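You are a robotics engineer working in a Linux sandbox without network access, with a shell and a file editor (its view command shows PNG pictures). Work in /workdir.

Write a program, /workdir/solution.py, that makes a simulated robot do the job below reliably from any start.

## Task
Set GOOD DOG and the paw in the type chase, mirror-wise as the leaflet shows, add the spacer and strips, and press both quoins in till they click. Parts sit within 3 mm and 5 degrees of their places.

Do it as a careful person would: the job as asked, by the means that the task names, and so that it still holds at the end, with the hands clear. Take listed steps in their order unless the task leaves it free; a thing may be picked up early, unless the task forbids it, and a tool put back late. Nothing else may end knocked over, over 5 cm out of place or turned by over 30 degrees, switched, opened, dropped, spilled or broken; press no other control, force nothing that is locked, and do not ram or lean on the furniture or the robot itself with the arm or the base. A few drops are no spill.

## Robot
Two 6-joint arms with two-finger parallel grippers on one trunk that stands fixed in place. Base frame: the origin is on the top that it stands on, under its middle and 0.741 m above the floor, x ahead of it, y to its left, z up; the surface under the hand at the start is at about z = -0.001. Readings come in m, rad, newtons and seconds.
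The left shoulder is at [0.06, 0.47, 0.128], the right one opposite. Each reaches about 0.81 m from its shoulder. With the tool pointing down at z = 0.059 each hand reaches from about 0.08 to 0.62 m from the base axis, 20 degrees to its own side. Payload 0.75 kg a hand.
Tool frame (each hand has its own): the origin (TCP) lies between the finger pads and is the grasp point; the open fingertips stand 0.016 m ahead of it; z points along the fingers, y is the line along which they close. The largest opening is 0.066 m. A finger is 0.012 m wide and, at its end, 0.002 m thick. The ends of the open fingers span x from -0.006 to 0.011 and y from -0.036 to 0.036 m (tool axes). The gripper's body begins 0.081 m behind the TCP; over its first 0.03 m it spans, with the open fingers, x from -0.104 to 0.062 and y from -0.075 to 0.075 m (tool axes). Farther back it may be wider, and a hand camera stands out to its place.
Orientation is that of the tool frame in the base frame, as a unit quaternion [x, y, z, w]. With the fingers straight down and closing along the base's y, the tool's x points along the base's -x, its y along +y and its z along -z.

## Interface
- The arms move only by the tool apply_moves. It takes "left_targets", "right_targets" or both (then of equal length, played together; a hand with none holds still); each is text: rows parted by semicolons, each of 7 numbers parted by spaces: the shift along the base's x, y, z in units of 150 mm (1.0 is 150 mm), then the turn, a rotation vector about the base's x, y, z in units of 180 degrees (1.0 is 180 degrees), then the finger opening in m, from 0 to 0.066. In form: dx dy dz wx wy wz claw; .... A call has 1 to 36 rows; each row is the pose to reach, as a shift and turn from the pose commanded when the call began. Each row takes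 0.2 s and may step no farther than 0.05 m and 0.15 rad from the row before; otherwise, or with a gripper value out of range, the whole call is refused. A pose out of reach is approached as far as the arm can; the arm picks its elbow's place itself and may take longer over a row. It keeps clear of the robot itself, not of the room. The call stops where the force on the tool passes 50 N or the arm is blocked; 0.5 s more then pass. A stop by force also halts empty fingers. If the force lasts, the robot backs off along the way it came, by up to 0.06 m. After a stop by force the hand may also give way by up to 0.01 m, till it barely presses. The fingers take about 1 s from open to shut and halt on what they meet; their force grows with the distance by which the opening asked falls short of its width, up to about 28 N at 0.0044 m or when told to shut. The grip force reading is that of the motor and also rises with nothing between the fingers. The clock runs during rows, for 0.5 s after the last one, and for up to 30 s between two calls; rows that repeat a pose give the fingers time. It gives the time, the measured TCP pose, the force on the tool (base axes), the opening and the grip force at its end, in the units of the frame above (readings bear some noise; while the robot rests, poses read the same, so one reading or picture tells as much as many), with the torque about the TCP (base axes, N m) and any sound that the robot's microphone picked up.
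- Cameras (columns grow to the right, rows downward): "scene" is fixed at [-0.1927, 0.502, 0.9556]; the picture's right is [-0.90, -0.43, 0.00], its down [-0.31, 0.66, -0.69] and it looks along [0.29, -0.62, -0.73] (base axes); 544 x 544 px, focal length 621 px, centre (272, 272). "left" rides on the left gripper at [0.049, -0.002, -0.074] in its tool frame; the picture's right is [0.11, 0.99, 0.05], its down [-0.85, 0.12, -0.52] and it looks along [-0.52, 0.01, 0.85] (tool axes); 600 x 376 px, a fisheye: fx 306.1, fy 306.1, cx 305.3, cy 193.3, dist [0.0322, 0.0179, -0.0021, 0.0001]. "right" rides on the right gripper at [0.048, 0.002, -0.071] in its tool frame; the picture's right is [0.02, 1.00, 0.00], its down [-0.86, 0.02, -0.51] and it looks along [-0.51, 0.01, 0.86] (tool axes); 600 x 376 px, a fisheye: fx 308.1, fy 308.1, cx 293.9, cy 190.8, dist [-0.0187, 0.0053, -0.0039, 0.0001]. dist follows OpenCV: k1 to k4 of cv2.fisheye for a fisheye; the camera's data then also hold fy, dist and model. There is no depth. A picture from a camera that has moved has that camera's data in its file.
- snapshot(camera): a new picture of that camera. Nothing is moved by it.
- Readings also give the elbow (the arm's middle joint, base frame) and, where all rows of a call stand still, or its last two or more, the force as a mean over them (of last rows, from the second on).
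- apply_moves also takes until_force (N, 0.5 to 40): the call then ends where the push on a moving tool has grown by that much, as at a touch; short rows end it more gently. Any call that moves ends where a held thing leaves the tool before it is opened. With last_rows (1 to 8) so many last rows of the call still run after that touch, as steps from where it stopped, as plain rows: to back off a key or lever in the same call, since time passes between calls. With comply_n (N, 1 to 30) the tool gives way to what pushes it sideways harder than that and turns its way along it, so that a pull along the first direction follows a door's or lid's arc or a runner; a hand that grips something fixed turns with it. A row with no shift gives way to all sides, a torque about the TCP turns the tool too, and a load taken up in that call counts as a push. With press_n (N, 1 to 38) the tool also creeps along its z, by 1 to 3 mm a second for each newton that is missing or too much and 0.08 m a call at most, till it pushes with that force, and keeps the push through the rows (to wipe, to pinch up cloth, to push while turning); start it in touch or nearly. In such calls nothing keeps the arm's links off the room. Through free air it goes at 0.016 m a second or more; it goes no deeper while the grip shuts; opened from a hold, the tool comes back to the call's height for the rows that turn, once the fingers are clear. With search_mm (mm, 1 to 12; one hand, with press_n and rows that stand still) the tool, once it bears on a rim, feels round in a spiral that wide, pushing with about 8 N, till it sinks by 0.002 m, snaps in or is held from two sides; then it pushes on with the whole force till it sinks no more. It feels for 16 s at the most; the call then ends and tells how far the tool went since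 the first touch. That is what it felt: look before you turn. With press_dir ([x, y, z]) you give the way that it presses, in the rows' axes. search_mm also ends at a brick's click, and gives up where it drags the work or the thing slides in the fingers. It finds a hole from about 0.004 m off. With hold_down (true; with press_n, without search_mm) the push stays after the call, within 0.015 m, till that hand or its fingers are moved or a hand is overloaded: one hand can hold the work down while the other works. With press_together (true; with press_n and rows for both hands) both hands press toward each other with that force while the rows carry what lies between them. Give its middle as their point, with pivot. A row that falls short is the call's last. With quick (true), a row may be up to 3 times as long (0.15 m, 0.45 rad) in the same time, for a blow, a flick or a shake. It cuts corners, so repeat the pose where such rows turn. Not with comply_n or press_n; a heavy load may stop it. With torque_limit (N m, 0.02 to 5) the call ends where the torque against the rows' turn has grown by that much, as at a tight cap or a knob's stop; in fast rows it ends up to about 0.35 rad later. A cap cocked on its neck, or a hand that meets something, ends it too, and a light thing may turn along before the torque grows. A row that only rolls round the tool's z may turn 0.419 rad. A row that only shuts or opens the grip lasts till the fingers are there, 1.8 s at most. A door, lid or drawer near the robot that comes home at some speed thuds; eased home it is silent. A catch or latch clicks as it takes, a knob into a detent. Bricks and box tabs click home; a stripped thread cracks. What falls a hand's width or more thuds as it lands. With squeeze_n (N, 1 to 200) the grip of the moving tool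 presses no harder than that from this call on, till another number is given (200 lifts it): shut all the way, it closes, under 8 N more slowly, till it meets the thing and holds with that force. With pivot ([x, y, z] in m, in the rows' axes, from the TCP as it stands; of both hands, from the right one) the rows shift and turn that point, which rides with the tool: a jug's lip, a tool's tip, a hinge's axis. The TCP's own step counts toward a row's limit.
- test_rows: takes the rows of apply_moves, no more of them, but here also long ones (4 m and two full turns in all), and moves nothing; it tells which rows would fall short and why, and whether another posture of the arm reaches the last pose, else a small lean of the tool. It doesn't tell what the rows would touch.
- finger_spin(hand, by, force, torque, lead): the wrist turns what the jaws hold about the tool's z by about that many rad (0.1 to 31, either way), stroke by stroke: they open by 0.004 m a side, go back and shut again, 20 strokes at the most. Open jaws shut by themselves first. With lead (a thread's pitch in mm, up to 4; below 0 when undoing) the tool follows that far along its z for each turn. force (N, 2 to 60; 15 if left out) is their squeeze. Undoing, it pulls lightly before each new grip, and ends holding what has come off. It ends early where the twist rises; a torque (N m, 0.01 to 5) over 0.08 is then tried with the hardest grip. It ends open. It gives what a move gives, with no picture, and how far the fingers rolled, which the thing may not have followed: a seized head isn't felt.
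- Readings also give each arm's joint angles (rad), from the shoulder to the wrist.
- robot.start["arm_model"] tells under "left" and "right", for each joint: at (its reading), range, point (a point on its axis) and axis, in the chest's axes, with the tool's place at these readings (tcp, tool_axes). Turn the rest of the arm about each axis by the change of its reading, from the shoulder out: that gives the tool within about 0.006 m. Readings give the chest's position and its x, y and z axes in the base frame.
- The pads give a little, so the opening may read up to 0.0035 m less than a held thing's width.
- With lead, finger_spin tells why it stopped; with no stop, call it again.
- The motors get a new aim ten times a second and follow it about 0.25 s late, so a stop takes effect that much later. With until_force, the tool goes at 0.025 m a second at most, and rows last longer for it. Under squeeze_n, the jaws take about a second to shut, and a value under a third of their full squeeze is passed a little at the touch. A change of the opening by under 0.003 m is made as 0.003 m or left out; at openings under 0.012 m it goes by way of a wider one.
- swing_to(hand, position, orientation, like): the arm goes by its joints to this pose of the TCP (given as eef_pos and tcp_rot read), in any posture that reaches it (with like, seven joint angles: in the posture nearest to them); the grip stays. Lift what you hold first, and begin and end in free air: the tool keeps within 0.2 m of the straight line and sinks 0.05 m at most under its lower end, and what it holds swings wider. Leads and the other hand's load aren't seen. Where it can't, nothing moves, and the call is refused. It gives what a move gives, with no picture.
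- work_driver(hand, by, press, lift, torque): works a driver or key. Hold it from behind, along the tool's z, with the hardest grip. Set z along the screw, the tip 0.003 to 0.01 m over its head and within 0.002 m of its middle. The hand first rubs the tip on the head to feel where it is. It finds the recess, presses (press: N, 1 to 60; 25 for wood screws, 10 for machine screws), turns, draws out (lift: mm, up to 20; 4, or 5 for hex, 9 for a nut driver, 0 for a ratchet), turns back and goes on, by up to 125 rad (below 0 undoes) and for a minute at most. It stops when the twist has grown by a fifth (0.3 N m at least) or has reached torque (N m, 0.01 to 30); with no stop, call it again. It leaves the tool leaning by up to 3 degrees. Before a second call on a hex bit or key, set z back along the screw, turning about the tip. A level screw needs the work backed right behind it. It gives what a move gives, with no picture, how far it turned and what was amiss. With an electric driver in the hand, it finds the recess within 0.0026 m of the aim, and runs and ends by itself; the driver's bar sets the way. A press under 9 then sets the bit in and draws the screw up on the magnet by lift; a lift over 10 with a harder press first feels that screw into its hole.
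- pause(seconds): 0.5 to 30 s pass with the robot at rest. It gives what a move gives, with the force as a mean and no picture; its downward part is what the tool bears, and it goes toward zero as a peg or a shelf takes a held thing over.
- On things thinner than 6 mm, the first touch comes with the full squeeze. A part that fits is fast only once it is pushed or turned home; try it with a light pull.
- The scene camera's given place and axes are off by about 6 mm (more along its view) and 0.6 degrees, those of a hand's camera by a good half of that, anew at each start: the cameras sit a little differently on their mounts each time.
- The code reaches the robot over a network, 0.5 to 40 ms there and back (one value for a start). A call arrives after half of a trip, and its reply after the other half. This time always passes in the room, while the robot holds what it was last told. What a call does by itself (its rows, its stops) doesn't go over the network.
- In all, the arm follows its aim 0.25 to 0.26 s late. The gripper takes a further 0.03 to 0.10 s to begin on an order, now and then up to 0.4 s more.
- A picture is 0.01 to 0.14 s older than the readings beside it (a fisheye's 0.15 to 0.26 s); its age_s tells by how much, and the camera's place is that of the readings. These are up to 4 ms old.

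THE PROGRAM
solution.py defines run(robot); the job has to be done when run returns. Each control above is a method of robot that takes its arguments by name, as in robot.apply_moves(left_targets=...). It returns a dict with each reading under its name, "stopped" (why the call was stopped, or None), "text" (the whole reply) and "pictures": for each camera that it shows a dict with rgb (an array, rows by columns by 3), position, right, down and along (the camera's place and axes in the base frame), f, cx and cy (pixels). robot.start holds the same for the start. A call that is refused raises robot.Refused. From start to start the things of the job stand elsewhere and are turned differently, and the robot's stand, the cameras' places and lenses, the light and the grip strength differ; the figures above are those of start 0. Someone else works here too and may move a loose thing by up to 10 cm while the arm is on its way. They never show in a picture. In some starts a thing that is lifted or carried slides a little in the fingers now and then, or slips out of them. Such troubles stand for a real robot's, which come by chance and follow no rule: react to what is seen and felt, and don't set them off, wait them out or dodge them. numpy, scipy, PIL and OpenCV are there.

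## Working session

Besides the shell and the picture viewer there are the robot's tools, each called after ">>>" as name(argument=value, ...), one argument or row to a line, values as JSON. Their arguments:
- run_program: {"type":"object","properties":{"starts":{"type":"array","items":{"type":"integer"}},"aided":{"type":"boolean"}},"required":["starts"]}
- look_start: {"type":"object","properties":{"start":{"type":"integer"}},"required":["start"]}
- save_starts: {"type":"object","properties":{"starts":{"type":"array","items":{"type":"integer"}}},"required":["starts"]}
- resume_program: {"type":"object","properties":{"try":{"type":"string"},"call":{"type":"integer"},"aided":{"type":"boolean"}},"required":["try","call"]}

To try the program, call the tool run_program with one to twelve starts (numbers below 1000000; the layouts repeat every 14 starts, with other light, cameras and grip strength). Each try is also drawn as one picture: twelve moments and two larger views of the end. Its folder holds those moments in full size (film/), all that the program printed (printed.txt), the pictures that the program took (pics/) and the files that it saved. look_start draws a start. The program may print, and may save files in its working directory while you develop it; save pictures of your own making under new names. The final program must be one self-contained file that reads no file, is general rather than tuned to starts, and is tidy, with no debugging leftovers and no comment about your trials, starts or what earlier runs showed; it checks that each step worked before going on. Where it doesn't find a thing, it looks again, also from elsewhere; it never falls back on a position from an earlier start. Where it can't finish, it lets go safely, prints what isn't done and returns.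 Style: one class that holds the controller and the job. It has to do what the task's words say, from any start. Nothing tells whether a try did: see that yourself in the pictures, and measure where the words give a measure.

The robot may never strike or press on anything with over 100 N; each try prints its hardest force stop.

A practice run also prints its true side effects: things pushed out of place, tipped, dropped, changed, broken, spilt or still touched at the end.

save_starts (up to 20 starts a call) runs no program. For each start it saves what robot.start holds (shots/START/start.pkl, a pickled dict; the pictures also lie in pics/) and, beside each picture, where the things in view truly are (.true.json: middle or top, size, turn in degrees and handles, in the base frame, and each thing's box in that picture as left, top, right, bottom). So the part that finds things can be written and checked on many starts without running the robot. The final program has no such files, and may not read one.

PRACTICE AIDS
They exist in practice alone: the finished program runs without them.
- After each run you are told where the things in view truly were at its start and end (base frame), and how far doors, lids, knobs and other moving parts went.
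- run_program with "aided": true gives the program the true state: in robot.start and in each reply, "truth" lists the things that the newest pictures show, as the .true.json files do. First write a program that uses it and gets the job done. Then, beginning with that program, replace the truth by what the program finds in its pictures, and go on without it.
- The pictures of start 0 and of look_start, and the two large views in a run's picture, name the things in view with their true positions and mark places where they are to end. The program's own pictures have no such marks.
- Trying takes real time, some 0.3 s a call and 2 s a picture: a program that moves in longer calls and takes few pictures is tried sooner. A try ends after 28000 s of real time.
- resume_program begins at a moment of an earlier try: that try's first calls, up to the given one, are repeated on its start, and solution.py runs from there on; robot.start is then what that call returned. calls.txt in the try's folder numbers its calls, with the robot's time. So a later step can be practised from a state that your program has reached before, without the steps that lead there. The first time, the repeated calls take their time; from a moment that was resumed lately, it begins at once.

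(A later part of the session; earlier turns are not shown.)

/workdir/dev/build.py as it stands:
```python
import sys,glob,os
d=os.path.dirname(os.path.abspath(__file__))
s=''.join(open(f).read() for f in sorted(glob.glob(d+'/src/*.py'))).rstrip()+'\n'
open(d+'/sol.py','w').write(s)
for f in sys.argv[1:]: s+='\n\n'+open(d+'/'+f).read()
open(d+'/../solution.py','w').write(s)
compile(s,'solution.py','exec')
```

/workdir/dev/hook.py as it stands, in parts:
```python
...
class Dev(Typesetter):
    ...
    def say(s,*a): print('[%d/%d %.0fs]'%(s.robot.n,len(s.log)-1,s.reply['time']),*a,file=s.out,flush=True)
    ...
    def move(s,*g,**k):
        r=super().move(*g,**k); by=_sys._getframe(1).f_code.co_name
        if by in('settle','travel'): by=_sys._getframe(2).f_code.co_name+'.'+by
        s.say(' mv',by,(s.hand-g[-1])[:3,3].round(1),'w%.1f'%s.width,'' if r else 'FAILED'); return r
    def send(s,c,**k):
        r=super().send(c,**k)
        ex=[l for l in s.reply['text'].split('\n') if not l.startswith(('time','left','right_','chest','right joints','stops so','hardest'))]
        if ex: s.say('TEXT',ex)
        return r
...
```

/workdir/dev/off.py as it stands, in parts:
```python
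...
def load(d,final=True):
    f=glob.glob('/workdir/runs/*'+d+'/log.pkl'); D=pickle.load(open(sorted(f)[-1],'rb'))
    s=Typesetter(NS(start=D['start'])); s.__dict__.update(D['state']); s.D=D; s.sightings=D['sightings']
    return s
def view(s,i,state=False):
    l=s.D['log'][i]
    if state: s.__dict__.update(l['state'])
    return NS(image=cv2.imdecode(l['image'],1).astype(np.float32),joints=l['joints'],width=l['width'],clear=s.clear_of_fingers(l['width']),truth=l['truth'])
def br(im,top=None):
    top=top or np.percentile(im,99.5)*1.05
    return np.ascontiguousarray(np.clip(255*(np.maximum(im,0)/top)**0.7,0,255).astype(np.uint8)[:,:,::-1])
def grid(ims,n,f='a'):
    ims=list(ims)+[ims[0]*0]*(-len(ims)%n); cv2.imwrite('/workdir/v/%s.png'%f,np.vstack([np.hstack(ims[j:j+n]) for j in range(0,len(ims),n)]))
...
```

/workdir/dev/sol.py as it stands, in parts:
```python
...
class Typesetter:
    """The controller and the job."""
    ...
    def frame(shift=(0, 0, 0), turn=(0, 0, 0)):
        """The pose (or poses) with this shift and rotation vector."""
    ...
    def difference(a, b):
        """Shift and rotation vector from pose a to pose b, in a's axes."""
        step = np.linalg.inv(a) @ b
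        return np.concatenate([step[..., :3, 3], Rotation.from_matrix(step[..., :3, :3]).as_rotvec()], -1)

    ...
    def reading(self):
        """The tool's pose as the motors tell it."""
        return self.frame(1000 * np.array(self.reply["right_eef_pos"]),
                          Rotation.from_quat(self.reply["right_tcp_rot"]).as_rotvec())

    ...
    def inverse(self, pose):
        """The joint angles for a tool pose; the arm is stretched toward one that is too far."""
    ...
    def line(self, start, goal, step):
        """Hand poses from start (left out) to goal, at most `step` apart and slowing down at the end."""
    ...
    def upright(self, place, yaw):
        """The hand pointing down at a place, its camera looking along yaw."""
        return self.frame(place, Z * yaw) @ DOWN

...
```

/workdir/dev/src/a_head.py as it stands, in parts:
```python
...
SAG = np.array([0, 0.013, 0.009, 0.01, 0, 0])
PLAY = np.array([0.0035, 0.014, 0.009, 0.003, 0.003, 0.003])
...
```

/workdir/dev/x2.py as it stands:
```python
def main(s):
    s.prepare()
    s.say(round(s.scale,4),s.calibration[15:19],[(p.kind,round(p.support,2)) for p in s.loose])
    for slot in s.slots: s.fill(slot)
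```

>>> run_program(
  starts=[0,3],
  aided=true,
)

```text
start 0: the program ran to its end; ended at 953 s after 578 calls; force stops 1, the hardest at 50 N; side effects: none; picture: runs/010_start0/film.png
truly, at the start (base frame, m): letter d block middle [0.051, -0.312, 0.011], turned -123.0 degrees; letter o block middle [0.186, -0.051, 0.011], turned 4.0 degrees; letter o block middle [0.133, -0.235, 0.011], turned 125.0 degrees; letter g block middle [0.165, 0.053, 0.011], turned -81.0 degrees; paw type block middle [0.085, -0.152, 0.011], turned 91.0 degrees; letter g block middle [0.233, 0.0, 0.011], turned -164.0 degrees; letter o block middle [0.109, -0.053, 0.011], turned -102.0 degrees; letter d block middle [0.232, -0.398, 0.011], turned -2.0 degrees; blue line spacer middle [0.334, 0.039, 0.008], turned -100.0 degrees; short wooden strip middle [0.196, -0.267, 0.008], turned -66.0 degrees; long wooden strip middle [0.39, 0.029, 0.008], turned -82.0 degrees; short quoin middle [0.391, -0.221, 0.011], turned -68.0 degrees; long quoin middle [0.31, -0.426, 0.011], turned -102.0 degrees; carousel deck middle [0.322, 0.398, 0.093], turned -93.0 degrees; carousel ceiling middle [0.431, 0.577, 0.015], turned -93.0 degrees; carousel pole middle [0.243, 0.55, 0.061], turned -93.0 degrees
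truly, at the end (base frame, m): letter d block middle [0.287, -0.165, 0.018], turned -93.0 degrees; letter o block middle [0.329, -0.113, 0.018], turned -93.0 degrees; letter o block middle [0.328, -0.14, 0.018], turned 87.0 degrees; letter g block middle [0.29, -0.114, 0.018], turned -93.0 degrees; paw type block middle [0.291, -0.088, 0.018], turned -93.0 degrees; letter g block middle [0.327, -0.166, 0.018], turned -93.0 degrees; letter o block middle [0.289, -0.14, 0.018], turned -93.0 degrees; letter d block middle [0.331, -0.089, 0.018], turned -93.0 degrees; blue line spacer middle [0.309, -0.127, 0.014], turned -93.0 degrees; short wooden strip middle [0.306, -0.185, 0.014], turned -3.0 degrees; long wooden strip middle [0.268, -0.132, 0.014], turned -93.0 degrees; short quoin middle [0.304, -0.2, 0.018], turned -93.0 degrees; long quoin middle [0.253, -0.127, 0.018], turned -93.0 degrees; carousel deck middle [0.322, 0.398, 0.093], turned -93.0 degrees; carousel ceiling middle [0.431, 0.577, 0.015], turned -93.0 degrees; carousel pole middle [0.243, 0.55, 0.061], turned -93.0 degrees
real 555 cpu 14 looks 62

start 3: the program ran to its end; ended at 939 s after 569 calls; force stops 0; side effects: none; picture: runs/010_start3/film.png
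truly, at the start (base frame, m): letter d block middle [0.27, -0.43, 0.01], turned -105.0 degrees; letter o block middle [0.327, -0.017, 0.01], turned 9.0 degrees; letter o block middle [0.366, -0.314, 0.01], turned 78.0 degrees; letter g block middle [0.215, -0.018, 0.01], turned -114.0 degrees; paw type block middle [0.179, -0.279, 0.01], turned 105.0 degrees; letter g block middle [0.247, -0.086, 0.01], turned -172.0 degrees; letter o block middle [0.251, -0.162, 0.01], turned -84.0 degrees; letter d block middle [0.314, -0.391, 0.01], turned 3.0 degrees; blue line spacer middle [0.375, 0.034, 0.006], turned -90.0 degrees; short wooden strip middle [0.462, -0.329, 0.006], turned -64.0 degrees; long wooden strip middle [0.446, -0.001, 0.006], turned -100.0 degrees; short quoin middle [0.455, -0.269, 0.009], turned -92.0 degrees; long quoin middle [0.393, -0.417, 0.009], turned -99.0 degrees; carousel pole middle [0.255, 0.523, 0.061], turned -87.0 degrees; carousel pole middle [0.253, 0.561, 0.061], turned -87.0 degrees; carousel deck middle [0.347, 0.38, 0.093], turned -87.0 degrees
truly, at the end (base frame, m): letter d block middle [0.369, -0.184, 0.016], turned -87.0 degrees; letter o block middle [0.409, -0.154, 0.016], turned -87.0 degrees; letter o block middle [0.368, -0.159, 0.016], turned 93.0 degrees; letter g block middle [0.366, -0.132, 0.016], turned -87.0 degrees; paw type block middle [0.365, -0.105, 0.016], turned -87.0 degrees; letter g block middle [0.41, -0.181, 0.016], turned -87.0 degrees; letter o block middle [0.407, -0.126, 0.016], turned -87.0 degrees; letter d block middle [0.406, -0.101, 0.016], turned -87.0 degrees; blue line spacer middle [0.387, -0.143, 0.013], turned -87.0 degrees; short wooden strip middle [0.39, -0.203, 0.013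], turned 3.0 degrees; long wooden strip middle [0.346, -0.152, 0.013], turned -87.0 degrees; short quoin middle [0.39, -0.219, 0.017], turned -87.0 degrees; long quoin middle [0.329, -0.148, 0.017], turned -88.0 degrees; leaflet middle [0.624, -0.148, 0.121], turned -84.0 degrees; carousel pole middle [0.255, 0.523, 0.061], turned -87.0 degrees; carousel pole middle [0.253, 0.561, 0.061], turned -87.0 degrees
real 529 cpu 14 looks 61
```

View /workdir/runs/010_start0/film.png

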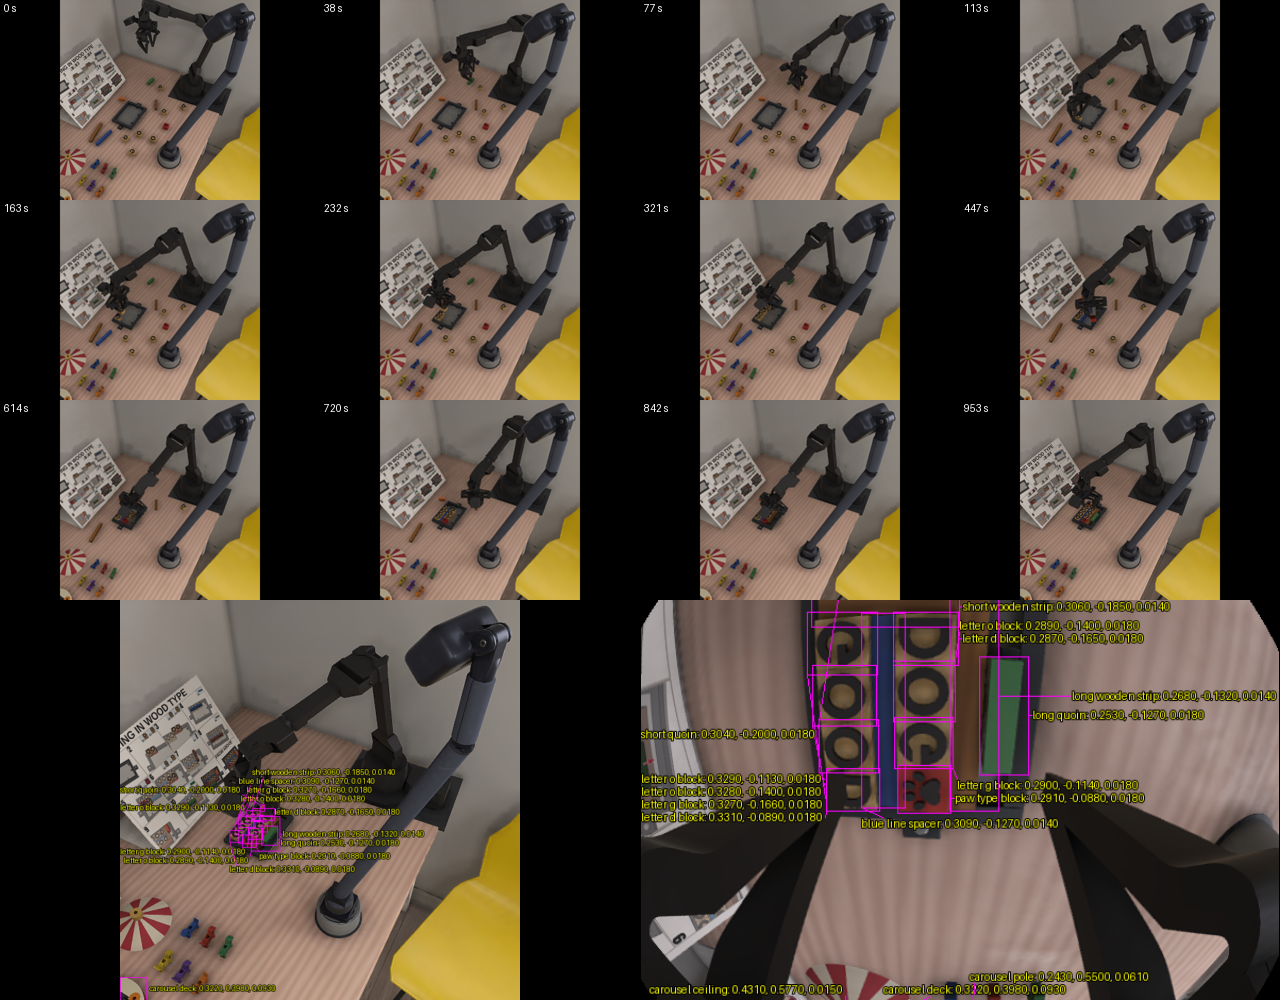

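```bash
cd /workdir/runs
grep -v " mv " 010_start0/trace.txt | cut -c1-170; sed -n '/FILL paw/,/SET paw/p' 010_start3/trace.txt | cut -c1-120; grep TEXT 010_start3/trace.txt
```

```text
[46/22 66s] 1.0369 [ 281.44 -131.5     6.57   -1.59] [('D', np.float64(0.82)), ('D', np.float64(0.8)), ('O', np.float64(0.8)), ('paw', np.float64(0.89)), ('O', np.float64
[46/22 66s] FILL D
[46/22 66s] plan D [ 229. -390.   10.] cost 1.3 tilt 6 yaw 1 clear 29
[48/23 71s] meas approach D ('0.87/1.00', '0.0 -0.0 -0.0 -0.0 -0.2 -0.0')
[48/23 71s] plan D [ 227. -390.   10.] cost 1.2 tilt 6 yaw -1 clear 28
[90/25 145s] meas inspect D ('0.88/1.00', '0.2 -0.2 -0.6 -0.1 0.1 0.4')
[90/25 145s] SET D 0.2 -0.2 -0.6 -0.1 0.1 0.4
[90/25 145s] FILL O
[90/25 145s] plan O [172. -45.   8.] cost 0.8 tilt 0 yaw 96 clear 54
[92/26 147s] meas approach O ('0.78/1.00', '0.0 0.0 -0.1 -0.1 -0.2 -0.1')
[92/26 147s] plan O [172. -44.   9.] cost 0.8 tilt 0 yaw 96 clear 53
[126/28 208s] meas inspect O ('0.86/0.94', '-0.3 0.0 -1.7 -0.0 0.1 0.5')
[126/28 208s] SET O -0.3 0.0 -1.7 -0.0 0.1 0.5
[126/28 208s] FILL O
[126/28 208s] plan O [ 126. -230.    7.] cost 0.7 tilt 0 yaw 129 clear 66
[128/29 211s] meas approach O ('0.78/1.00', '0.0 0.0 -0.1 0.1 0.0 0.0')
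[128/29 211s] plan O [ 124. -230.    9.] cost 0.6 tilt 0 yaw 127 clear 65
[171/31 280s] meas inspect O ('0.83/1.00', '0.1 0.2 -2.2 -0.1 -0.2 0.2')
[171/31 280s] SET O 0.1 0.2 -2.2 -0.1 -0.2 0.2
[171/31 280s] FILL G
[171/31 280s] plan G [218.   8.   9.] cost 0.8 tilt 0 yaw 108 clear 96
[173/32 283s] meas approach G ('0.80/1.00', '0.0 -0.0 -0.1 0.0 -0.0 0.0')
[173/32 283s] plan G [218.   9.   9.] cost 0.8 tilt 0 yaw 108 clear 97
[214/34 353s] meas inspect G ('0.86/1.00', '-0.1 -0.5 -1.4 -0.1 -0.0 0.6')
[214/34 353s] SET G -0.1 -0.5 -1.4 -0.1 -0.0 0.6
[214/34 353s] FILL spacer
[214/34 353s] plan spacer [318.  50.   7.] cost 1.0 tilt 6 yaw 81 clear 92
[216/35 356s] meas approach spacer ('0.94/1.00', '0.0 -0.0 -0.1 0.0 -0.1 0.0')
[216/35 356s] plan spacer [318.  51.   7.] cost 0.9 tilt 6 yaw 81 clear 92
[258/37 424s] meas inspect spacer ('0.91/0.89', '0.2 -0.2 -0.4 0.0 -0.1 0.0')
[258/37 424s] SET spacer 0.2 -0.2 -0.4 0.0 -0.1 0.0
[258/37 424s] FILL paw
[258/37 424s] plan paw [  73. -147.   10.] cost 1.1 tilt 1 yaw 93 clear 17
[260/38 427s] meas approach paw ('0.78/1.00', '0.0 0.0 -0.0 0.1 0.1 0.1')
[260/38 427s] plan paw [  75. -148.   10.] cost 1.0 tilt 0 yaw 92 clear 18
[303/40 504s] meas inspect paw ('0.85/1.00', '0.0 -0.0 -1.0 0.2 0.2 -0.0')
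[303/40 504s] SET paw 0.0 -0.0 -1.0 0.2 0.2 -0.0
[303/40 504s] FILL G
[303/40 504s] plan G [148.  59.  10.] cost 0.7 tilt 0 yaw 100 clear 42
[305/41 507s] meas approach G ('0.79/1.00', '-0.1 0.0 -0.0 0.0 0.2 -0.1')
[305/41 507s] plan G [148.  60.  10.] cost 0.6 tilt 1 yaw 100 clear 42
[347/43 576s] meas inspect G ('0.88/0.94', '-0.0 0.0 -1.2 0.0 0.0 0.3')
[347/43 576s] SET G -0.0 0.0 -1.2 0.0 0.0 0.3
[347/43 576s] FILL O
[347/43 576s] plan O [ 94. -49.  11.] cost 1.9 tilt 12 yaw -11 clear 12
[349/44 580s] meas approach O ('0.92/1.00', '0.0 -0.0 -0.2 0.1 0.0 0.1')
[349/44 580s] plan O [ 96. -49.   8.] cost 1.3 tilt 12 yaw -10 clear 13
[387/46 645s] meas inspect O ('0.84/1.00', '-0.2 -0.4 -1.6 0.1 -0.1 0.1')
[387/46 645s] SET O -0.2 -0.4 -1.6 0.1 -0.1 0.1
[387/46 645s] FILL D
[387/46 645s] plan D [  45. -311.   10.] cost 2.1 tilt 18 yaw 59 clear 47
[389/47 649s] meas approach D ('0.86/1.00', '0.0 -0.0 -0.1 -0.0 -0.1 -0.0')
[389/47 649s] plan D [  45. -310.   10.] cost 1.8 tilt 18 yaw 59 clear 47
[428/49 714s] meas inspect D ('0.89/1.00', '0.2 -0.0 -0.3 -0.0 0.0 0.3')
[428/49 714s] SET D 0.2 -0.0 -0.3 -0.0 0.0 0.3
[428/49 714s] FILL short strip
[428/49 714s] plan short strip [ 191. -260.    6.] cost 1.8 tilt 0 yaw 116 clear 76
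[430/50 716s] meas approach short strip ('0.77/0.84', '2.1 2.7 -1.1 -0.0 -0.1 0.2')
[430/50 716s] plan short strip [ 188. -259.    5.] cost 1.7 tilt 0 yaw 116 clear 76
[480/52 800s] meas inspect short strip ('0.80/1.00', '0.0 -0.0 -0.4 -0.0 -0.0 0.1')
[480/52 800s] SET short strip 0.0 -0.0 -0.4 -0.0 -0.0 0.1
[480/52 800s] FILL long strip
[480/52 800s] plan long strip [375.  42.   7.] cost 3.6 tilt 18 yaw 100 clear 30
[482/53 803s] meas approach long strip ('0.86/1.00', '0.2 -0.0 -0.2 -0.1 -0.1 0.0')
[482/53 803s] plan long strip [373.  45.   6.] cost 3.4 tilt 18 yaw 100 clear 30
[518/54 862s] TEXT ['stopped in row 9 (right hand): the force on the tool passed its limit at 50 N (the readings are from after the stop); the commanded pose is now the m
[532/55 885s] meas inspect long strip ('0.90/0.62', '0.4 -0.1 -0.3 0.0 -0.0 -0.1')
[532/55 885s] SET long strip 0.4 -0.1 -0.3 0.0 -0.0 -0.1
[532/55 885s] FILL short quoin
[532/55 885s] plan short quoin [ 381. -209.   11.] cost 0.9 tilt 0 yaw 114 clear 45
[534/56 887s] meas approach short quoin ('0.86/1.00', '0.0 0.0 -0.1 -0.0 -0.0 -0.0')
[534/56 887s] plan short quoin [ 381. -208.   10.] cost 0.7 tilt 0 yaw 114 clear 44
[554/58 914s] meas inspect short quoin ('0.98/1.00', '0.3 0.0 0.4 -0.0 0.0 0.1')
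[554/58 914s] SET short quoin 0.3 0.0 0.4 -0.0 0.0 0.1
[554/58 914s] FILL long quoin
[554/58 914s] plan long quoin [ 307. -416.   11.] cost 1.0 tilt 0 yaw -10 clear 38
[556/59 919s] meas approach long quoin ('0.79/1.00', '-0.0 -0.0 0.0 -0.3 -0.0 0.0')
[556/59 919s] plan long quoin [ 307. -416.   11.] cost 0.7 tilt 1 yaw -10 clear 37
[578/61 953s] meas inspect long quoin ('0.91/1.00', '0.2 -0.5 0.4 0.0 0.1 0.1')
[578/61 953s] SET long quoin 0.2 -0.5 0.4 0.0 0.1 0.1
[246/36 406s] FILL paw
[246/36 406s] plan paw [ 180. -277.    3.] cost 1.1 tilt 0 yaw 105 clear 42
[247/36 409s]  mv approach.travel [-0.5 -0.6 -0.3] w66.0 
[248/37 409s] meas approach paw ('0.73/1.00', '-0.0 0.0 -0.0 0.2 0.1 0.1')
[248/37 409s] plan paw [ 179. -276.    6.] cost 1.1 tilt 1 yaw 105 clear 42
[249/37 411s]  mv pick.settle [-1.7 -1.1 -2.4] w41.8 
[250/37 413s]  mv pick.settle [2.3 2.7 2.7] w41.8 
[251/37 414s]  mv pick.settle [-0.7 -3.1 -2.9] w41.8 
[252/37 415s]  mv pick.settle [0.9 3.3 3.5] w41.8 
[253/37 417s]  mv pick.settle [-0.5 -3.6 -3.3] w41.8 
[254/37 418s]  mv pick.settle [0.1 3.2 4.4] w41.8 
[255/37 420s]  mv pick.settle [-1.  -2.5 -2.7] w41.8 
[256/37 421s]  mv pick.settle [2.3 4.1 3.7] w41.8 
[258/37 424s]  mv pick [-1.3  0.7  0.4] w27.0 
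[260/37 432s]  mv lay.travel [ 0.8 -1.6 -2.8] w27.0 
[262/38 433s]  mv lay.settle [-1.7 -1.9 -2.4] w27.0 
[263/38 435s]  mv lay.settle [0.1 0.2 0.4] w27.0 
[264/38 436s]  mv lay [ 0.3  0.1 -0.8] w27.0 
[265/38 438s]  mv lay [-1.  -0.6 -0.4] w27.0 
[267/38 441s]  mv let_go [0.9 1.5 0.6] w31.9 
[269/38 451s]  mv push.travel [ 0.3 -1.  -0.3] w66.0 
[270/38 453s]  mv push.settle [0.4 0.1 1. ] w66.0 
[271/38 454s]  mv push.settle [-2.3 -1.6 -2.1] w66.0 
[272/38 456s]  mv push.settle [0.5 0.4 0.4] w66.0 
[273/38 457s]  mv push [ 1.2 -2.3  0.3] w66.0 
[274/38 460s]  mv push [1.6 1.2 1.3] w66.0 
[275/38 464s]  mv push.travel [-0.4 -0.3  0.7] w66.0 
[276/38 465s]  mv push.settle [1.1 1.1 0.3] w66.0 
[277/38 466s]  mv push.settle [-0.6 -2.9 -1.9] w66.0 
[278/38 468s]  mv push.settle [-0.   1.9  1.1] w66.0 
[279/38 469s]  mv push.settle [-0.9 -1.5 -0.8] w66.0 
[280/38 471s]  mv push.settle [-0.7 -0.2 -1.2] w66.0 
[281/38 472s]  mv push.settle [ 0.  -1.2 -0.3] w66.0 
[282/38 473s]  mv push.settle [0.6 1.3 1.6] w66.0 
[283/38 475s]  mv push.settle [-0.7 -1.3 -1.9] w66.0 
[284/38 477s]  mv push [-2.4  1.7  0.2] w66.0 
[285/38 479s]  mv push [0.4 1.2 0.8] w66.0 
[286/38 481s]  mv look_at.travel [ 0.4 -0.   1.6] w66.0 
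[287/39 481s] meas inspect paw ('0.82/0.96', '0.3 0.1 -0.7 0.0 0.1 -0.1')
[287/39 481s] SET paw 0.3 0.1 -0.7 0.0 0.1 -0.1
```

```bash
cd /workdir/dev; sed -n '/FILL long strip/,/SET long strip/p' ../runs/010_start0/trace.txt | cut -c1-90 | sed -n '14,40p'; cat > t3.py <<'E'
from off import *
for d in ['010_start0','010_start3']:
    s=load(d)
    print([(c[0],np.round(c[3]['right_contact_force']).tolist()) for c in s.D['calls'] if c[1]=='apply_moves' and np.linalg.norm(c[3]['right_contact_force'])>22])
s=load('010_start0')
grid([br(view(s,i).image) for i in (53,54,55,57,60,61)],2)
E
python3 t3.py | cut -c1-900
```

```text
[493/54 820s]  mv lay.settle [0.5 1.9 2.2] w13.4 
[494/54 822s]  mv lay.settle [-0.4 -0.7 -1.7] w13.4 
[495/54 823s]  mv lay.settle [ 0.4 -1.1  2. ] w13.4 
[496/54 825s]  mv lay [-0.9  0.4 -2.3] w13.4 
[497/54 826s]  mv lay [ 0.  -0.9 -0.4] w13.4 
[499/54 830s]  mv let_go [3.4 0.6 3.9] w18.3 
[500/54 832s]  mv push.travel [-1.7  1.2 -1.5] w65.9 
[501/54 834s]  mv push.settle [-0.3 -1.6 -1. ] w65.9 
[502/54 835s]  mv push.settle [ 0.8  0.  -0.6] w65.9 
[503/54 837s]  mv push.settle [-0.8 -0.4 -0.2] w65.9 
[504/54 838s]  mv push.settle [0.3 1.1 0.4] w65.9 
[505/54 839s]  mv push.settle [-0.6 -0.5  1.5] w65.9 
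[506/54 840s]  mv push.settle [3.  0.7 0.3] w65.9 
[507/54 842s]  mv push [-1.6  2.4 -0.5] w65.9 
[508/54 844s]  mv push [-2.1  1.7  2.1] w65.9 
[509/54 848s]  mv push.travel [ 0.3  0.9 -1.5] w65.9 
[510/54 850s]  mv push.settle [-2.1  0.3 -2.2] w65.9 
[511/54 851s]  mv push.settle [3.  0.5 4.2] w65.9 
[512/54 852s]  mv push.settle [-2.2 -2.4 -4.3] w65.9 
[513/54 854s]  mv push.settle [0.4 0.4 4. ] w65.9 
[514/54 855s]  mv push.settle [ 0.5 -0.8 -0.5] w65.9 
[515/54 857s]  mv push.settle [-1.3  2.1  1.6] w65.9 
[516/54 858s]  mv push.settle [-0.3  1.5 -0.4] w65.8 
[517/54 859s]  mv push.settle [-0.  -1.1 -0.1] w65.9 
[518/54 862s] TEXT ['stopped in row 9 (right hand): the force on the tool passed its limit
[518/54 862s]  mv push [  1.5 -19.1  -1.2] w65.9 FAILED
[519/54 864s]  mv push [1.8 5.1 6.8] w65.9 
[(458, [-10.0, -14.0, 15.0])]
[]
```

View /workdir/v/a.png

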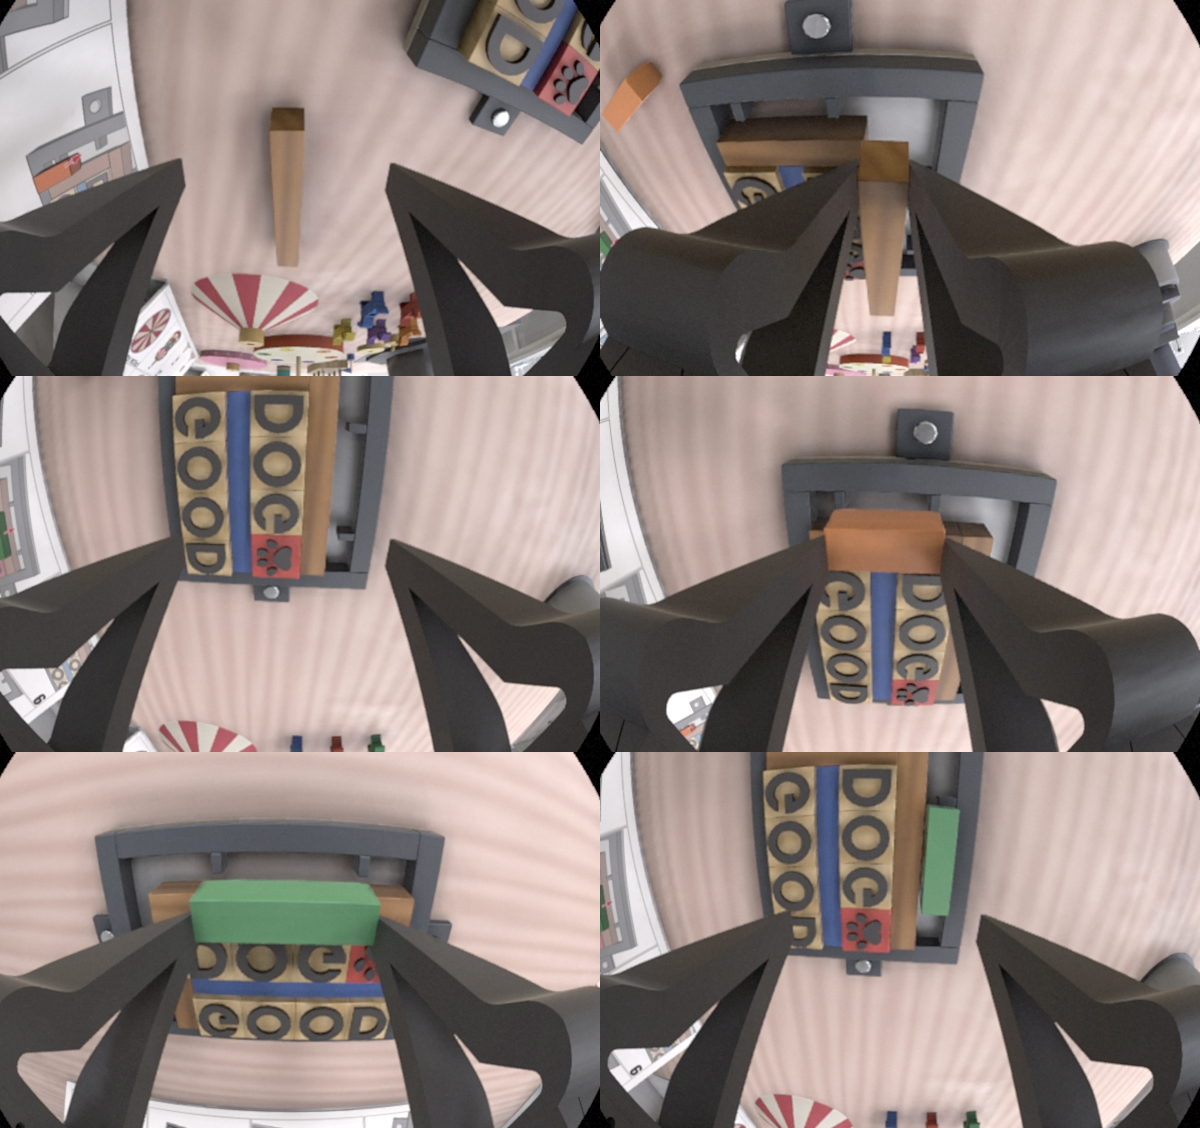

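```bash
cd /workdir/dev; cat >> off.py <<'E'
def moves(s):
    s.reply=s.robot.start; cmd=Typesetter(NS(start=s.robot.start)).command; seq=[]; q0=s.joints
    for n,k,a,o in s.D['calls']:
        if k!='apply_moves' or 'right_targets' not in a: continue
        rows=np.array([[float(x) for x in r.split()] for r in a['right_targets'].split(';')]); cs=[cmd]
        for r in rows:
            c=cmd.copy(); c[:3,3]+=r[:3]*150; c[:3,:3]=Rotation.from_rotvec(r[3:6]*np.pi).as_matrix()@cmd[:3,:3]; cs.append(c)
        s.reply=o; seq.append(NS(n=n,J=s.inverse(np.array(cs)),q0=q0,q=s.joints,f=np.array(o['right_contact_force']))); cmd=s.reading() if o['stopped'] else cs[-1]; q0=s.joints
    return seq
E
cat > t3.py <<'E'
from off import *
ims=[]
for d in ['010_start0','010_start3']:
    s=load(d); M=moves(s)
    if d[-1]=='3':
        for m in M:
            if 249<=m.n<=257: print(m.n,'dc',((m.J[-1]-m.J[0])*1e3).round(1)[[0,1,2,4]],'dq',((m.q-m.q0)*1e3).round(1)[[0,1,2,4]],'q-c',((m.q-m.J[-1])*1e3).round(1)[[0,1,2,4]])
    for j in (0,1,2,4):
        im=np.full((400,300,3),255,np.uint8); cv2.line(im,(0,250),(300,250),(0,0,0))
        for y in range(0,400,50): cv2.line(im,(0,y),(10,y),(0,0,0))
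        for m in M:
            dq=(m.q-m.q0)[j]; dc=(m.J[-1]-m.J[max(0,len(m.J)-5)])[j]
            if abs(dq)>3e-4 and dq*dc>0:
                x=s.load(m.q)[j]*180 if j in(1,2) else m.q[j]*130
                cv2.circle(im,(int(x),int(250-(m.q-m.J[-1])[j]*5000*(1 if j in(1,2) else 3))),2,((0,0,255) if abs(dq)>.02 else (0,180,255)) if dq>0 else ((255,0,0) if abs(dq)>.02 else (0,180,0)),-1)
        ims.append(im)
grid(ims,4)
E
python3 t3.py | cut -c1-900
```

```text
249 dc [  1.8 102.3  30.4 -93.4] dq [  3.6  85.2  29.5 -91. ] q-c [-1.7  2.6  1.8 -3.4]
250 dc [ -8.2 -33.4 -19.   -0.5] dq [ -4.3 -12.4  -9.9   0.5] q-c [ 2.2 23.6 10.9 -2.5]
251 dc [ 8.4 30.1 23.  -0.8] dq [-0.5 11.6 13.1 -0.3] q-c [-6.7  5.1  1.  -2. ]
252 dc [  1.7 -32.8 -20.9  -0.5] dq [  4.  -18.9  -9.2  -2.6] q-c [-4.5 19.  12.6 -4.1]
253 dc [ -7.6  71.1  40.4 -55.7] dq [ -5.   55.9  31.4 -58.6] q-c [-1.9  3.8  3.6 -7. ]
254 dc [  9.4 -32.7 -22.5   8.1] dq [  9.1 -16.5 -18.4  16.5] q-c [-2.2 19.9  7.7  1.4]
255 dc [-10.1  33.2  24.  -12. ] dq [ -5.3  16.7  15.  -13.1] q-c [ 2.6  3.4 -1.3  0.2]
256 dc [  0.1 -32.8 -20.5   0.1] dq [ -1.4 -17.1 -11.5  -2.2] q-c [ 1.1 19.1  7.7 -2.1]
257 dc [0. 0. 0. 0.] dq [-0.2 -2.3 -0.3  0.8] q-c [ 0.9 16.8  7.4 -1.2]
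```

View /workdir/v/a.png

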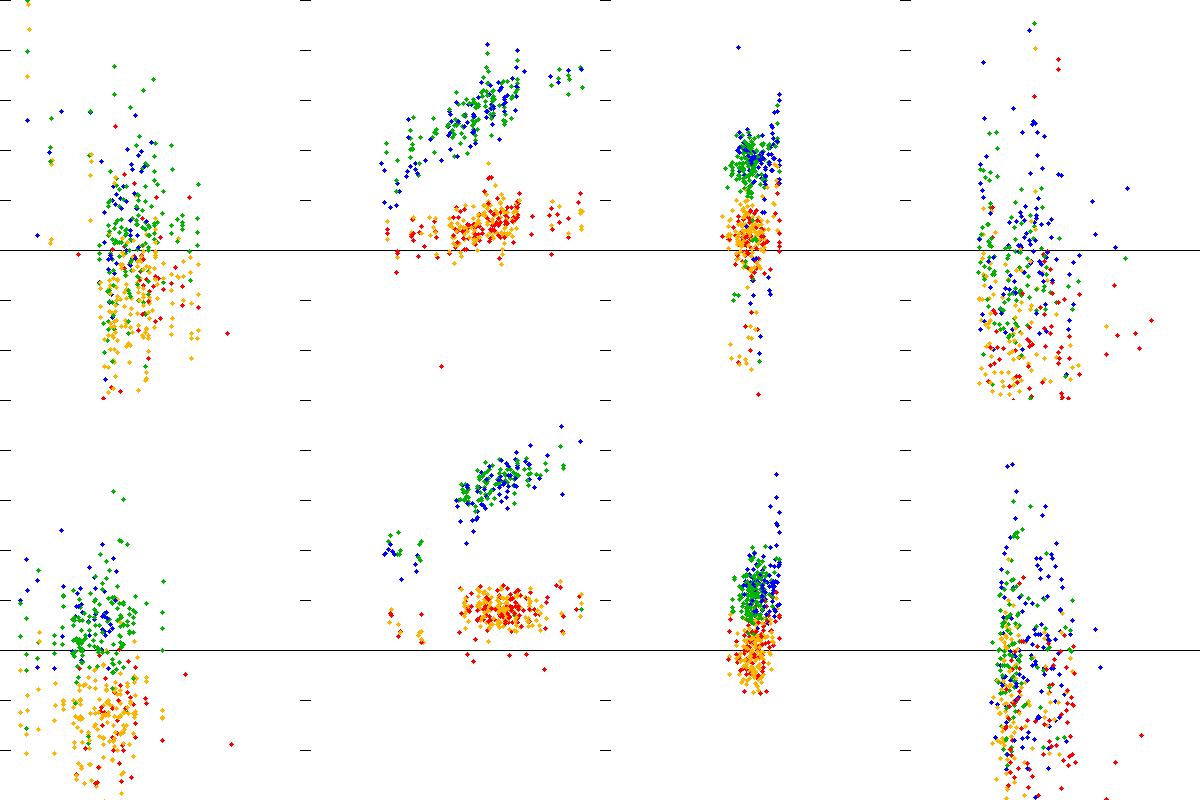

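```bash
cd /workdir/dev; cat > t3.py <<'E'
from off import *
ims=[]
for d in ['010_start0','010_start3']:
    s=load(d); M=moves(s)[:430]
    def res(p):
        P=p.reshape(4,6); out=[]
        for m in M:
            L=s.load(m.J); J=m.J+P[0]+P[1]*L; W=abs(P[2]+P[3]*abs(L)); q=m.q0
            for x,w in zip(J[-6:],W[-6:]): q=np.clip(q,x-w,x+w)
            out.append(m.q-q)
        return np.r_[np.ravel(out)*1000,P[1]*100,P[3]*100]
    r=least_squares(res,np.r_[np.zeros(6),SAG,PLAY*.7,np.zeros(6)],x_scale=.001,loss='soft_l1',max_nfev=8)
    print((r.x.reshape(4,6)*1000).round(1)); R=r.fun[:-12].reshape(-1,6)
    print('std',R.std(0)); print('ac1',[round(np.corrcoef(R[1:,j],R[:-1,j])[0,1],2).item() for j in range(6)],'ac5',[round(np.corrcoef(R[5:,j],R[:-5,j])[0,1],2).item() for j in range(6)]); print(np.corrcoef(R.T)[:3])
    still=np.array([m.q-m.q0 for m in M if abs(m.J[-1]-m.J[0]).max()<1e-6])*1000; print('still',still.std(0))
    Q=np.array([m.q for m in M])
    for j in range(6):
        fs=np.arange(10,5000,1.); a=abs(np.exp(1j*fs[:,None]*Q[:,j])@(R[:,j]-R[:,j].mean()))/len(Q)*2; b=abs(np.exp(1j*fs[300:,None]*Q[:,j]).mean(1))
        print(j,'ripple',fs[a.argmax()],a.max().round(2),'quant',fs[300+b.argmax()],b.max().round(2),end=' | ')
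    print()
E
python3 t3.py | cut -c1-900
```

```text
[[-0.9  2.   4.4 -0.2 -4.1  0.3]
 [-0.  14.2  6.8 -9.1  5.1  0. ]
 [ 2.3  2.7  4.7  2.3  3.7  2.2]
 [-0.   8.9  3.2 -2.3 -0.9  0. ]]
std [3.03 2.91 3.68 3.54 3.96 5.93]
ac1 [0.47, 0.26, 0.24, 0.28, 0.2, 0.41] ac5 [0.31, 0.1, 0.1, 0.09, 0.05, 0.12]
[[ 1.    0.1   0.01 -0.43 -0.11  0.63]
 [ 0.1   1.   -0.57  0.02  0.25 -0.01]
 [ 0.01 -0.57  1.   -0.07 -0.64  0.07]]
still [1.87 1.72 2.87 2.85 3.92 4.79]
0 ripple 10.0 1.07 quant 374.0 0.17 | 1 ripple 735.0 1.03 quant 2196.0 0.14 | 2 ripple 287.0 1.0 quant 4448.0 0.13 | 3 ripple 10.0 1.71 quant 314.0 0.13 | 4 ripple 14.0 1.55 quant 2811.0 0.15 | 5 ripple 12.0 3.25 quant 364.0 0.14 | 
[[ -1.2   6.6 -11.1   0.3  -2.9  -1.7]
 [  0.   12.4  19.9   2.2   8.8   0. ]
 [  3.2   2.3   6.1   2.1   2.5   1.9]
 [  0.    9.7  -0.7  -0.1  -0.8   0. ]]
std [2.16 2.73 4.08 2.96 4.02 4.05]
ac1 [0.29, 0.52, 0.36, 0.21, 0.29, 0.18] ac5 [0.12, 0.3, 0.15, -0.01, 0.08, 0.08]
[[ 1.   -0.22  0.13 -0.38 -0.09  0.49]
 [-0.22  1.   -0.78  0.12  0.58 -0.18]
 [ 0.13 -0.78  1.   -0.05 -0.78  0.11]]
still [1.27 1.95 4.49 2.26 3.41 2.87]
0 ripple 10.0 0.64 quant 324.0 0.22 | 1 ripple 10.0 0.91 quant 1888.0 0.14 | 2 ripple 592.0 1.06 quant 1689.0 0.13 | 3 ripple 61.0 0.78 quant 2755.0 0.15 | 4 ripple 205.0 1.17 quant 619.0 0.13 | 5 ripple 87.0 1.24 quant 2946.0 0.15 | 
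```

```bash
cd /workdir/dev; cat > x3.py <<'E'
def main(s):
    s.move(s.upright((300,-150,140),1.5))
    def series(name,step,n,rows,**o):
        E=[]
        for i in range(n):
            c=s.command; s.send([s.frame(np.array(step)*min(1,(k+1)/min(rows,3)))@c for k in range(rows)],**o)
            E.append(np.r_[(s.reading()-s.command)[:3,3],s.difference(s.command,s.reading())[3:]*1000])
        E=np.array(E)[6:]; s.say(name,'mean',E.mean(0),'std',E.std(0),'dstd',np.diff(E,axis=0).std(0)/1.41); s.say('   ',E[:12,2].round(1))
    series('still1',(0,0,0),25,1); series('still8',(0,0,0),20,8)
    series('down1',(0,0,-2),30,1); series('up1',(0,0,2),30,1); series('down8',(0,0,-2),30,8); series('up8',(0,0,2),30,8)
    series('downUF',(0,0,-2),30,1,until_force=30); series('up10',(0,0,8),16,3); series('down10',(0,0,-8),16,3); series('down.5',(0,0,-.4),30,1)
E
python3 build.py hook.py x3.py
```

```text
(no output)
```

>>> run_program(
  starts=[0],
  aided=true,
)

```text
start 0: the program ran to its end; ended at 312 s after 258 calls; force stops 0; side effects: none; picture: runs/011_start0/film.png
truly, at the start (base frame, m): letter d block middle [0.051, -0.312, 0.011], turned -123.0 degrees; letter o block middle [0.186, -0.051, 0.011], turned 4.0 degrees; letter o block middle [0.133, -0.235, 0.011], turned 125.0 degrees; letter g block middle [0.165, 0.053, 0.011], turned -81.0 degrees; paw type block middle [0.085, -0.152, 0.011], turned 91.0 degrees; letter g block middle [0.233, 0.0, 0.011], turned -164.0 degrees; letter o block middle [0.109, -0.053, 0.011], turned -102.0 degrees; letter d block middle [0.232, -0.398, 0.011], turned -2.0 degrees; blue line spacer middle [0.334, 0.039, 0.008], turned -100.0 degrees; short wooden strip middle [0.196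, -0.267, 0.008], turned -66.0 degrees; long wooden strip middle [0.39, 0.029, 0.008], turned -82.0 degrees; short quoin middle [0.391, -0.221, 0.011], turned -68.0 degrees; long quoin middle [0.31, -0.426, 0.011], turned -102.0 degrees; carousel deck middle [0.322, 0.398, 0.093], turned -93.0 degrees; carousel ceiling middle [0.431, 0.577, 0.015], turned -93.0 degrees; carousel pole middle [0.243, 0.55, 0.061], turned -93.0 degrees
truly, at the end (base frame, m): letter d block middle [0.051, -0.312, 0.011], turned -123.0 degrees; letter o block middle [0.186, -0.051, 0.011], turned 4.0 degrees; letter o block middle [0.133, -0.235, 0.011], turned 125.0 degrees; letter g block middle [0.165, 0.053, 0.011], turned -81.0 degrees; paw type block middle [0.085, -0.152, 0.011], turned 91.0 degrees; letter g block middle [0.233, 0.0, 0.011], turned -164.0 degrees; letter o block middle [0.109, -0.053, 0.011], turned -102.0 degrees; letter d block middle [0.232, -0.398, 0.011], turned -2.0 degrees; blue line spacer middle [0.334, 0.039, 0.008], turned -100.0 degrees; short wooden strip middle [0.196, -0.267, 0.008], turned -66.0 degrees; long wooden strip middle [0.39, 0.029, 0.008], turned -82.0 degrees; short quoin middle [0.391, -0.221, 0.011], turned -68.0 degrees; long quoin middle [0.31, -0.426, 0.011], turned -102.0 degrees; carousel deck middle [0.322, 0.398, 0.093], turned -93.0 degrees; carousel ceiling middle [0.431, 0.577, 0.015], turned -93.0 degrees; carousel pole middle [0.243, 0.55, 0.061], turned -93.0 degrees
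real 124 cpu 0 looks 0
```

```bash
cd /workdir/runs; cat 011_start0/trace.txt
```

```text
[1/-1 4s]  mv main [-1.5  1.1 -2.8] w65.9 
[26/-1 22s] still1 mean [-2.98 -4.14 -7.91 -9.76 23.02  4.46] std [0. 0. 0. 0. 0. 0.] dstd [0. 0. 0. 0. 0. 0.]
[26/-1 22s]     [-7.9 -7.9 -7.9 -7.9 -7.9 -7.9 -7.9 -7.9 -7.9 -7.9 -7.9 -7.9]
[46/-1 64s] still8 mean [-2.89 -4.04 -7.86 -9.76 23.02  4.46] std [0.03 0.   0.05 0.   0.   0.  ] dstd [0.02 0.   0.02 0.   0.   0.  ]
[46/-1 64s]     [-7.9 -7.9 -7.9 -7.9 -7.9 -7.9 -7.9 -7.8 -7.8 -7.8 -7.8 -7.8]
[76/-1 86s] down1 mean [-0.58 -0.71 -2.54 -1.3   8.82  0.22] std [0.31 0.31 0.37 0.89 0.51 0.29] dstd [0.24 0.26 0.37 0.52 0.5  0.21]
[76/-1 86s]     [-2.6 -2.2 -2.6 -2.2 -2.2 -1.9 -2.4 -3.  -3.  -2.2 -2.9 -2.8]
[106/-1 107s] up1 mean [ -1.71  -2.8  -16.1  -17.81  34.22   0.2 ] std [0.45 0.4  1.18 2.18 2.85 0.01] dstd [0.22 0.27 0.43 0.66 0.81 0.  ]
[106/-1 107s]     [-12.8 -13.8 -13.5 -15.  -15.7 -15.9 -16.4 -16.2 -17.  -16.2 -17.2 -16.6]
[136/-1 170s] down8 mean [-0.34 -0.61 -3.67 -3.1  11.59  0.05] std [0.27 0.28 2.37 2.79 4.31 0.38] dstd [0.21 0.21 0.47 0.99 0.93 0.29]
[136/-1 170s]     [-9.1 -8.5 -8.2 -7.4 -5.9 -5.8 -3.9 -3.6 -2.8 -2.2 -2.8 -3. ]
[166/-1 234s] up8 mean [ -2.08  -3.04 -16.41 -17.98  34.53  -0.66] std [0.5  0.61 0.8  1.27 1.7  0.88] dstd [0.25 0.29 0.55 0.93 1.07 0.68]
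[166/-1 234s]     [-14.4 -14.9 -15.3 -16.9 -17.3 -16.3 -17.5 -16.6 -17.1 -17.1 -16.3 -16.4]
[196/-1 255s] downUF mean [-0.14 -0.73 -3.2  -2.13 10.79 -0.02] std [0.28 0.4  1.49 1.93 3.34 0.45] dstd [0.2  0.3  0.54 0.79 0.97 0.29]
[196/-1 255s]     [-7.5 -6.8 -5.  -5.  -4.  -2.8 -1.5 -1.6 -2.4 -1.7 -2.8 -2.1]
[212/-1 273s] up10 mean [ -0.67  -1.12 -16.86 -18.46  35.17   0.2 ] std [0.62 0.8  0.66 0.92 1.31 0.01] dstd [0.34 0.31 0.57 0.87 1.45 0.01]
[212/-1 273s]     [-16.9 -16.6 -17.2 -17.3 -16.5 -15.2 -16.8 -16.8 -17.5 -17.7]
[228/-1 291s] down10 mean [-0.01 -0.49 -3.04 -1.88  9.88  0.16] std [0.25 0.41 1.11 1.28 2.07 0.01] dstd [0.26 0.31 0.55 0.68 1.35 0.01]
[228/-1 291s]     [-5.5 -4.6 -2.8 -3.2 -2.3 -1.8 -2.1 -2.3 -3.1 -2.6]
[258/-1 312s] down.5 mean [-0.21 -0.52 -2.54 -1.76  9.42  0.16] std [0.29 0.36 0.51 0.04 1.28 0.01] dstd [0.09 0.12 0.29 0.03 0.93 0.  ]
[258/-1 312s]     [-3.  -2.6 -2.9 -2.5 -3.6 -3.3 -2.9 -2.5 -2.7 -3.1 -2.8 -3.3]
```

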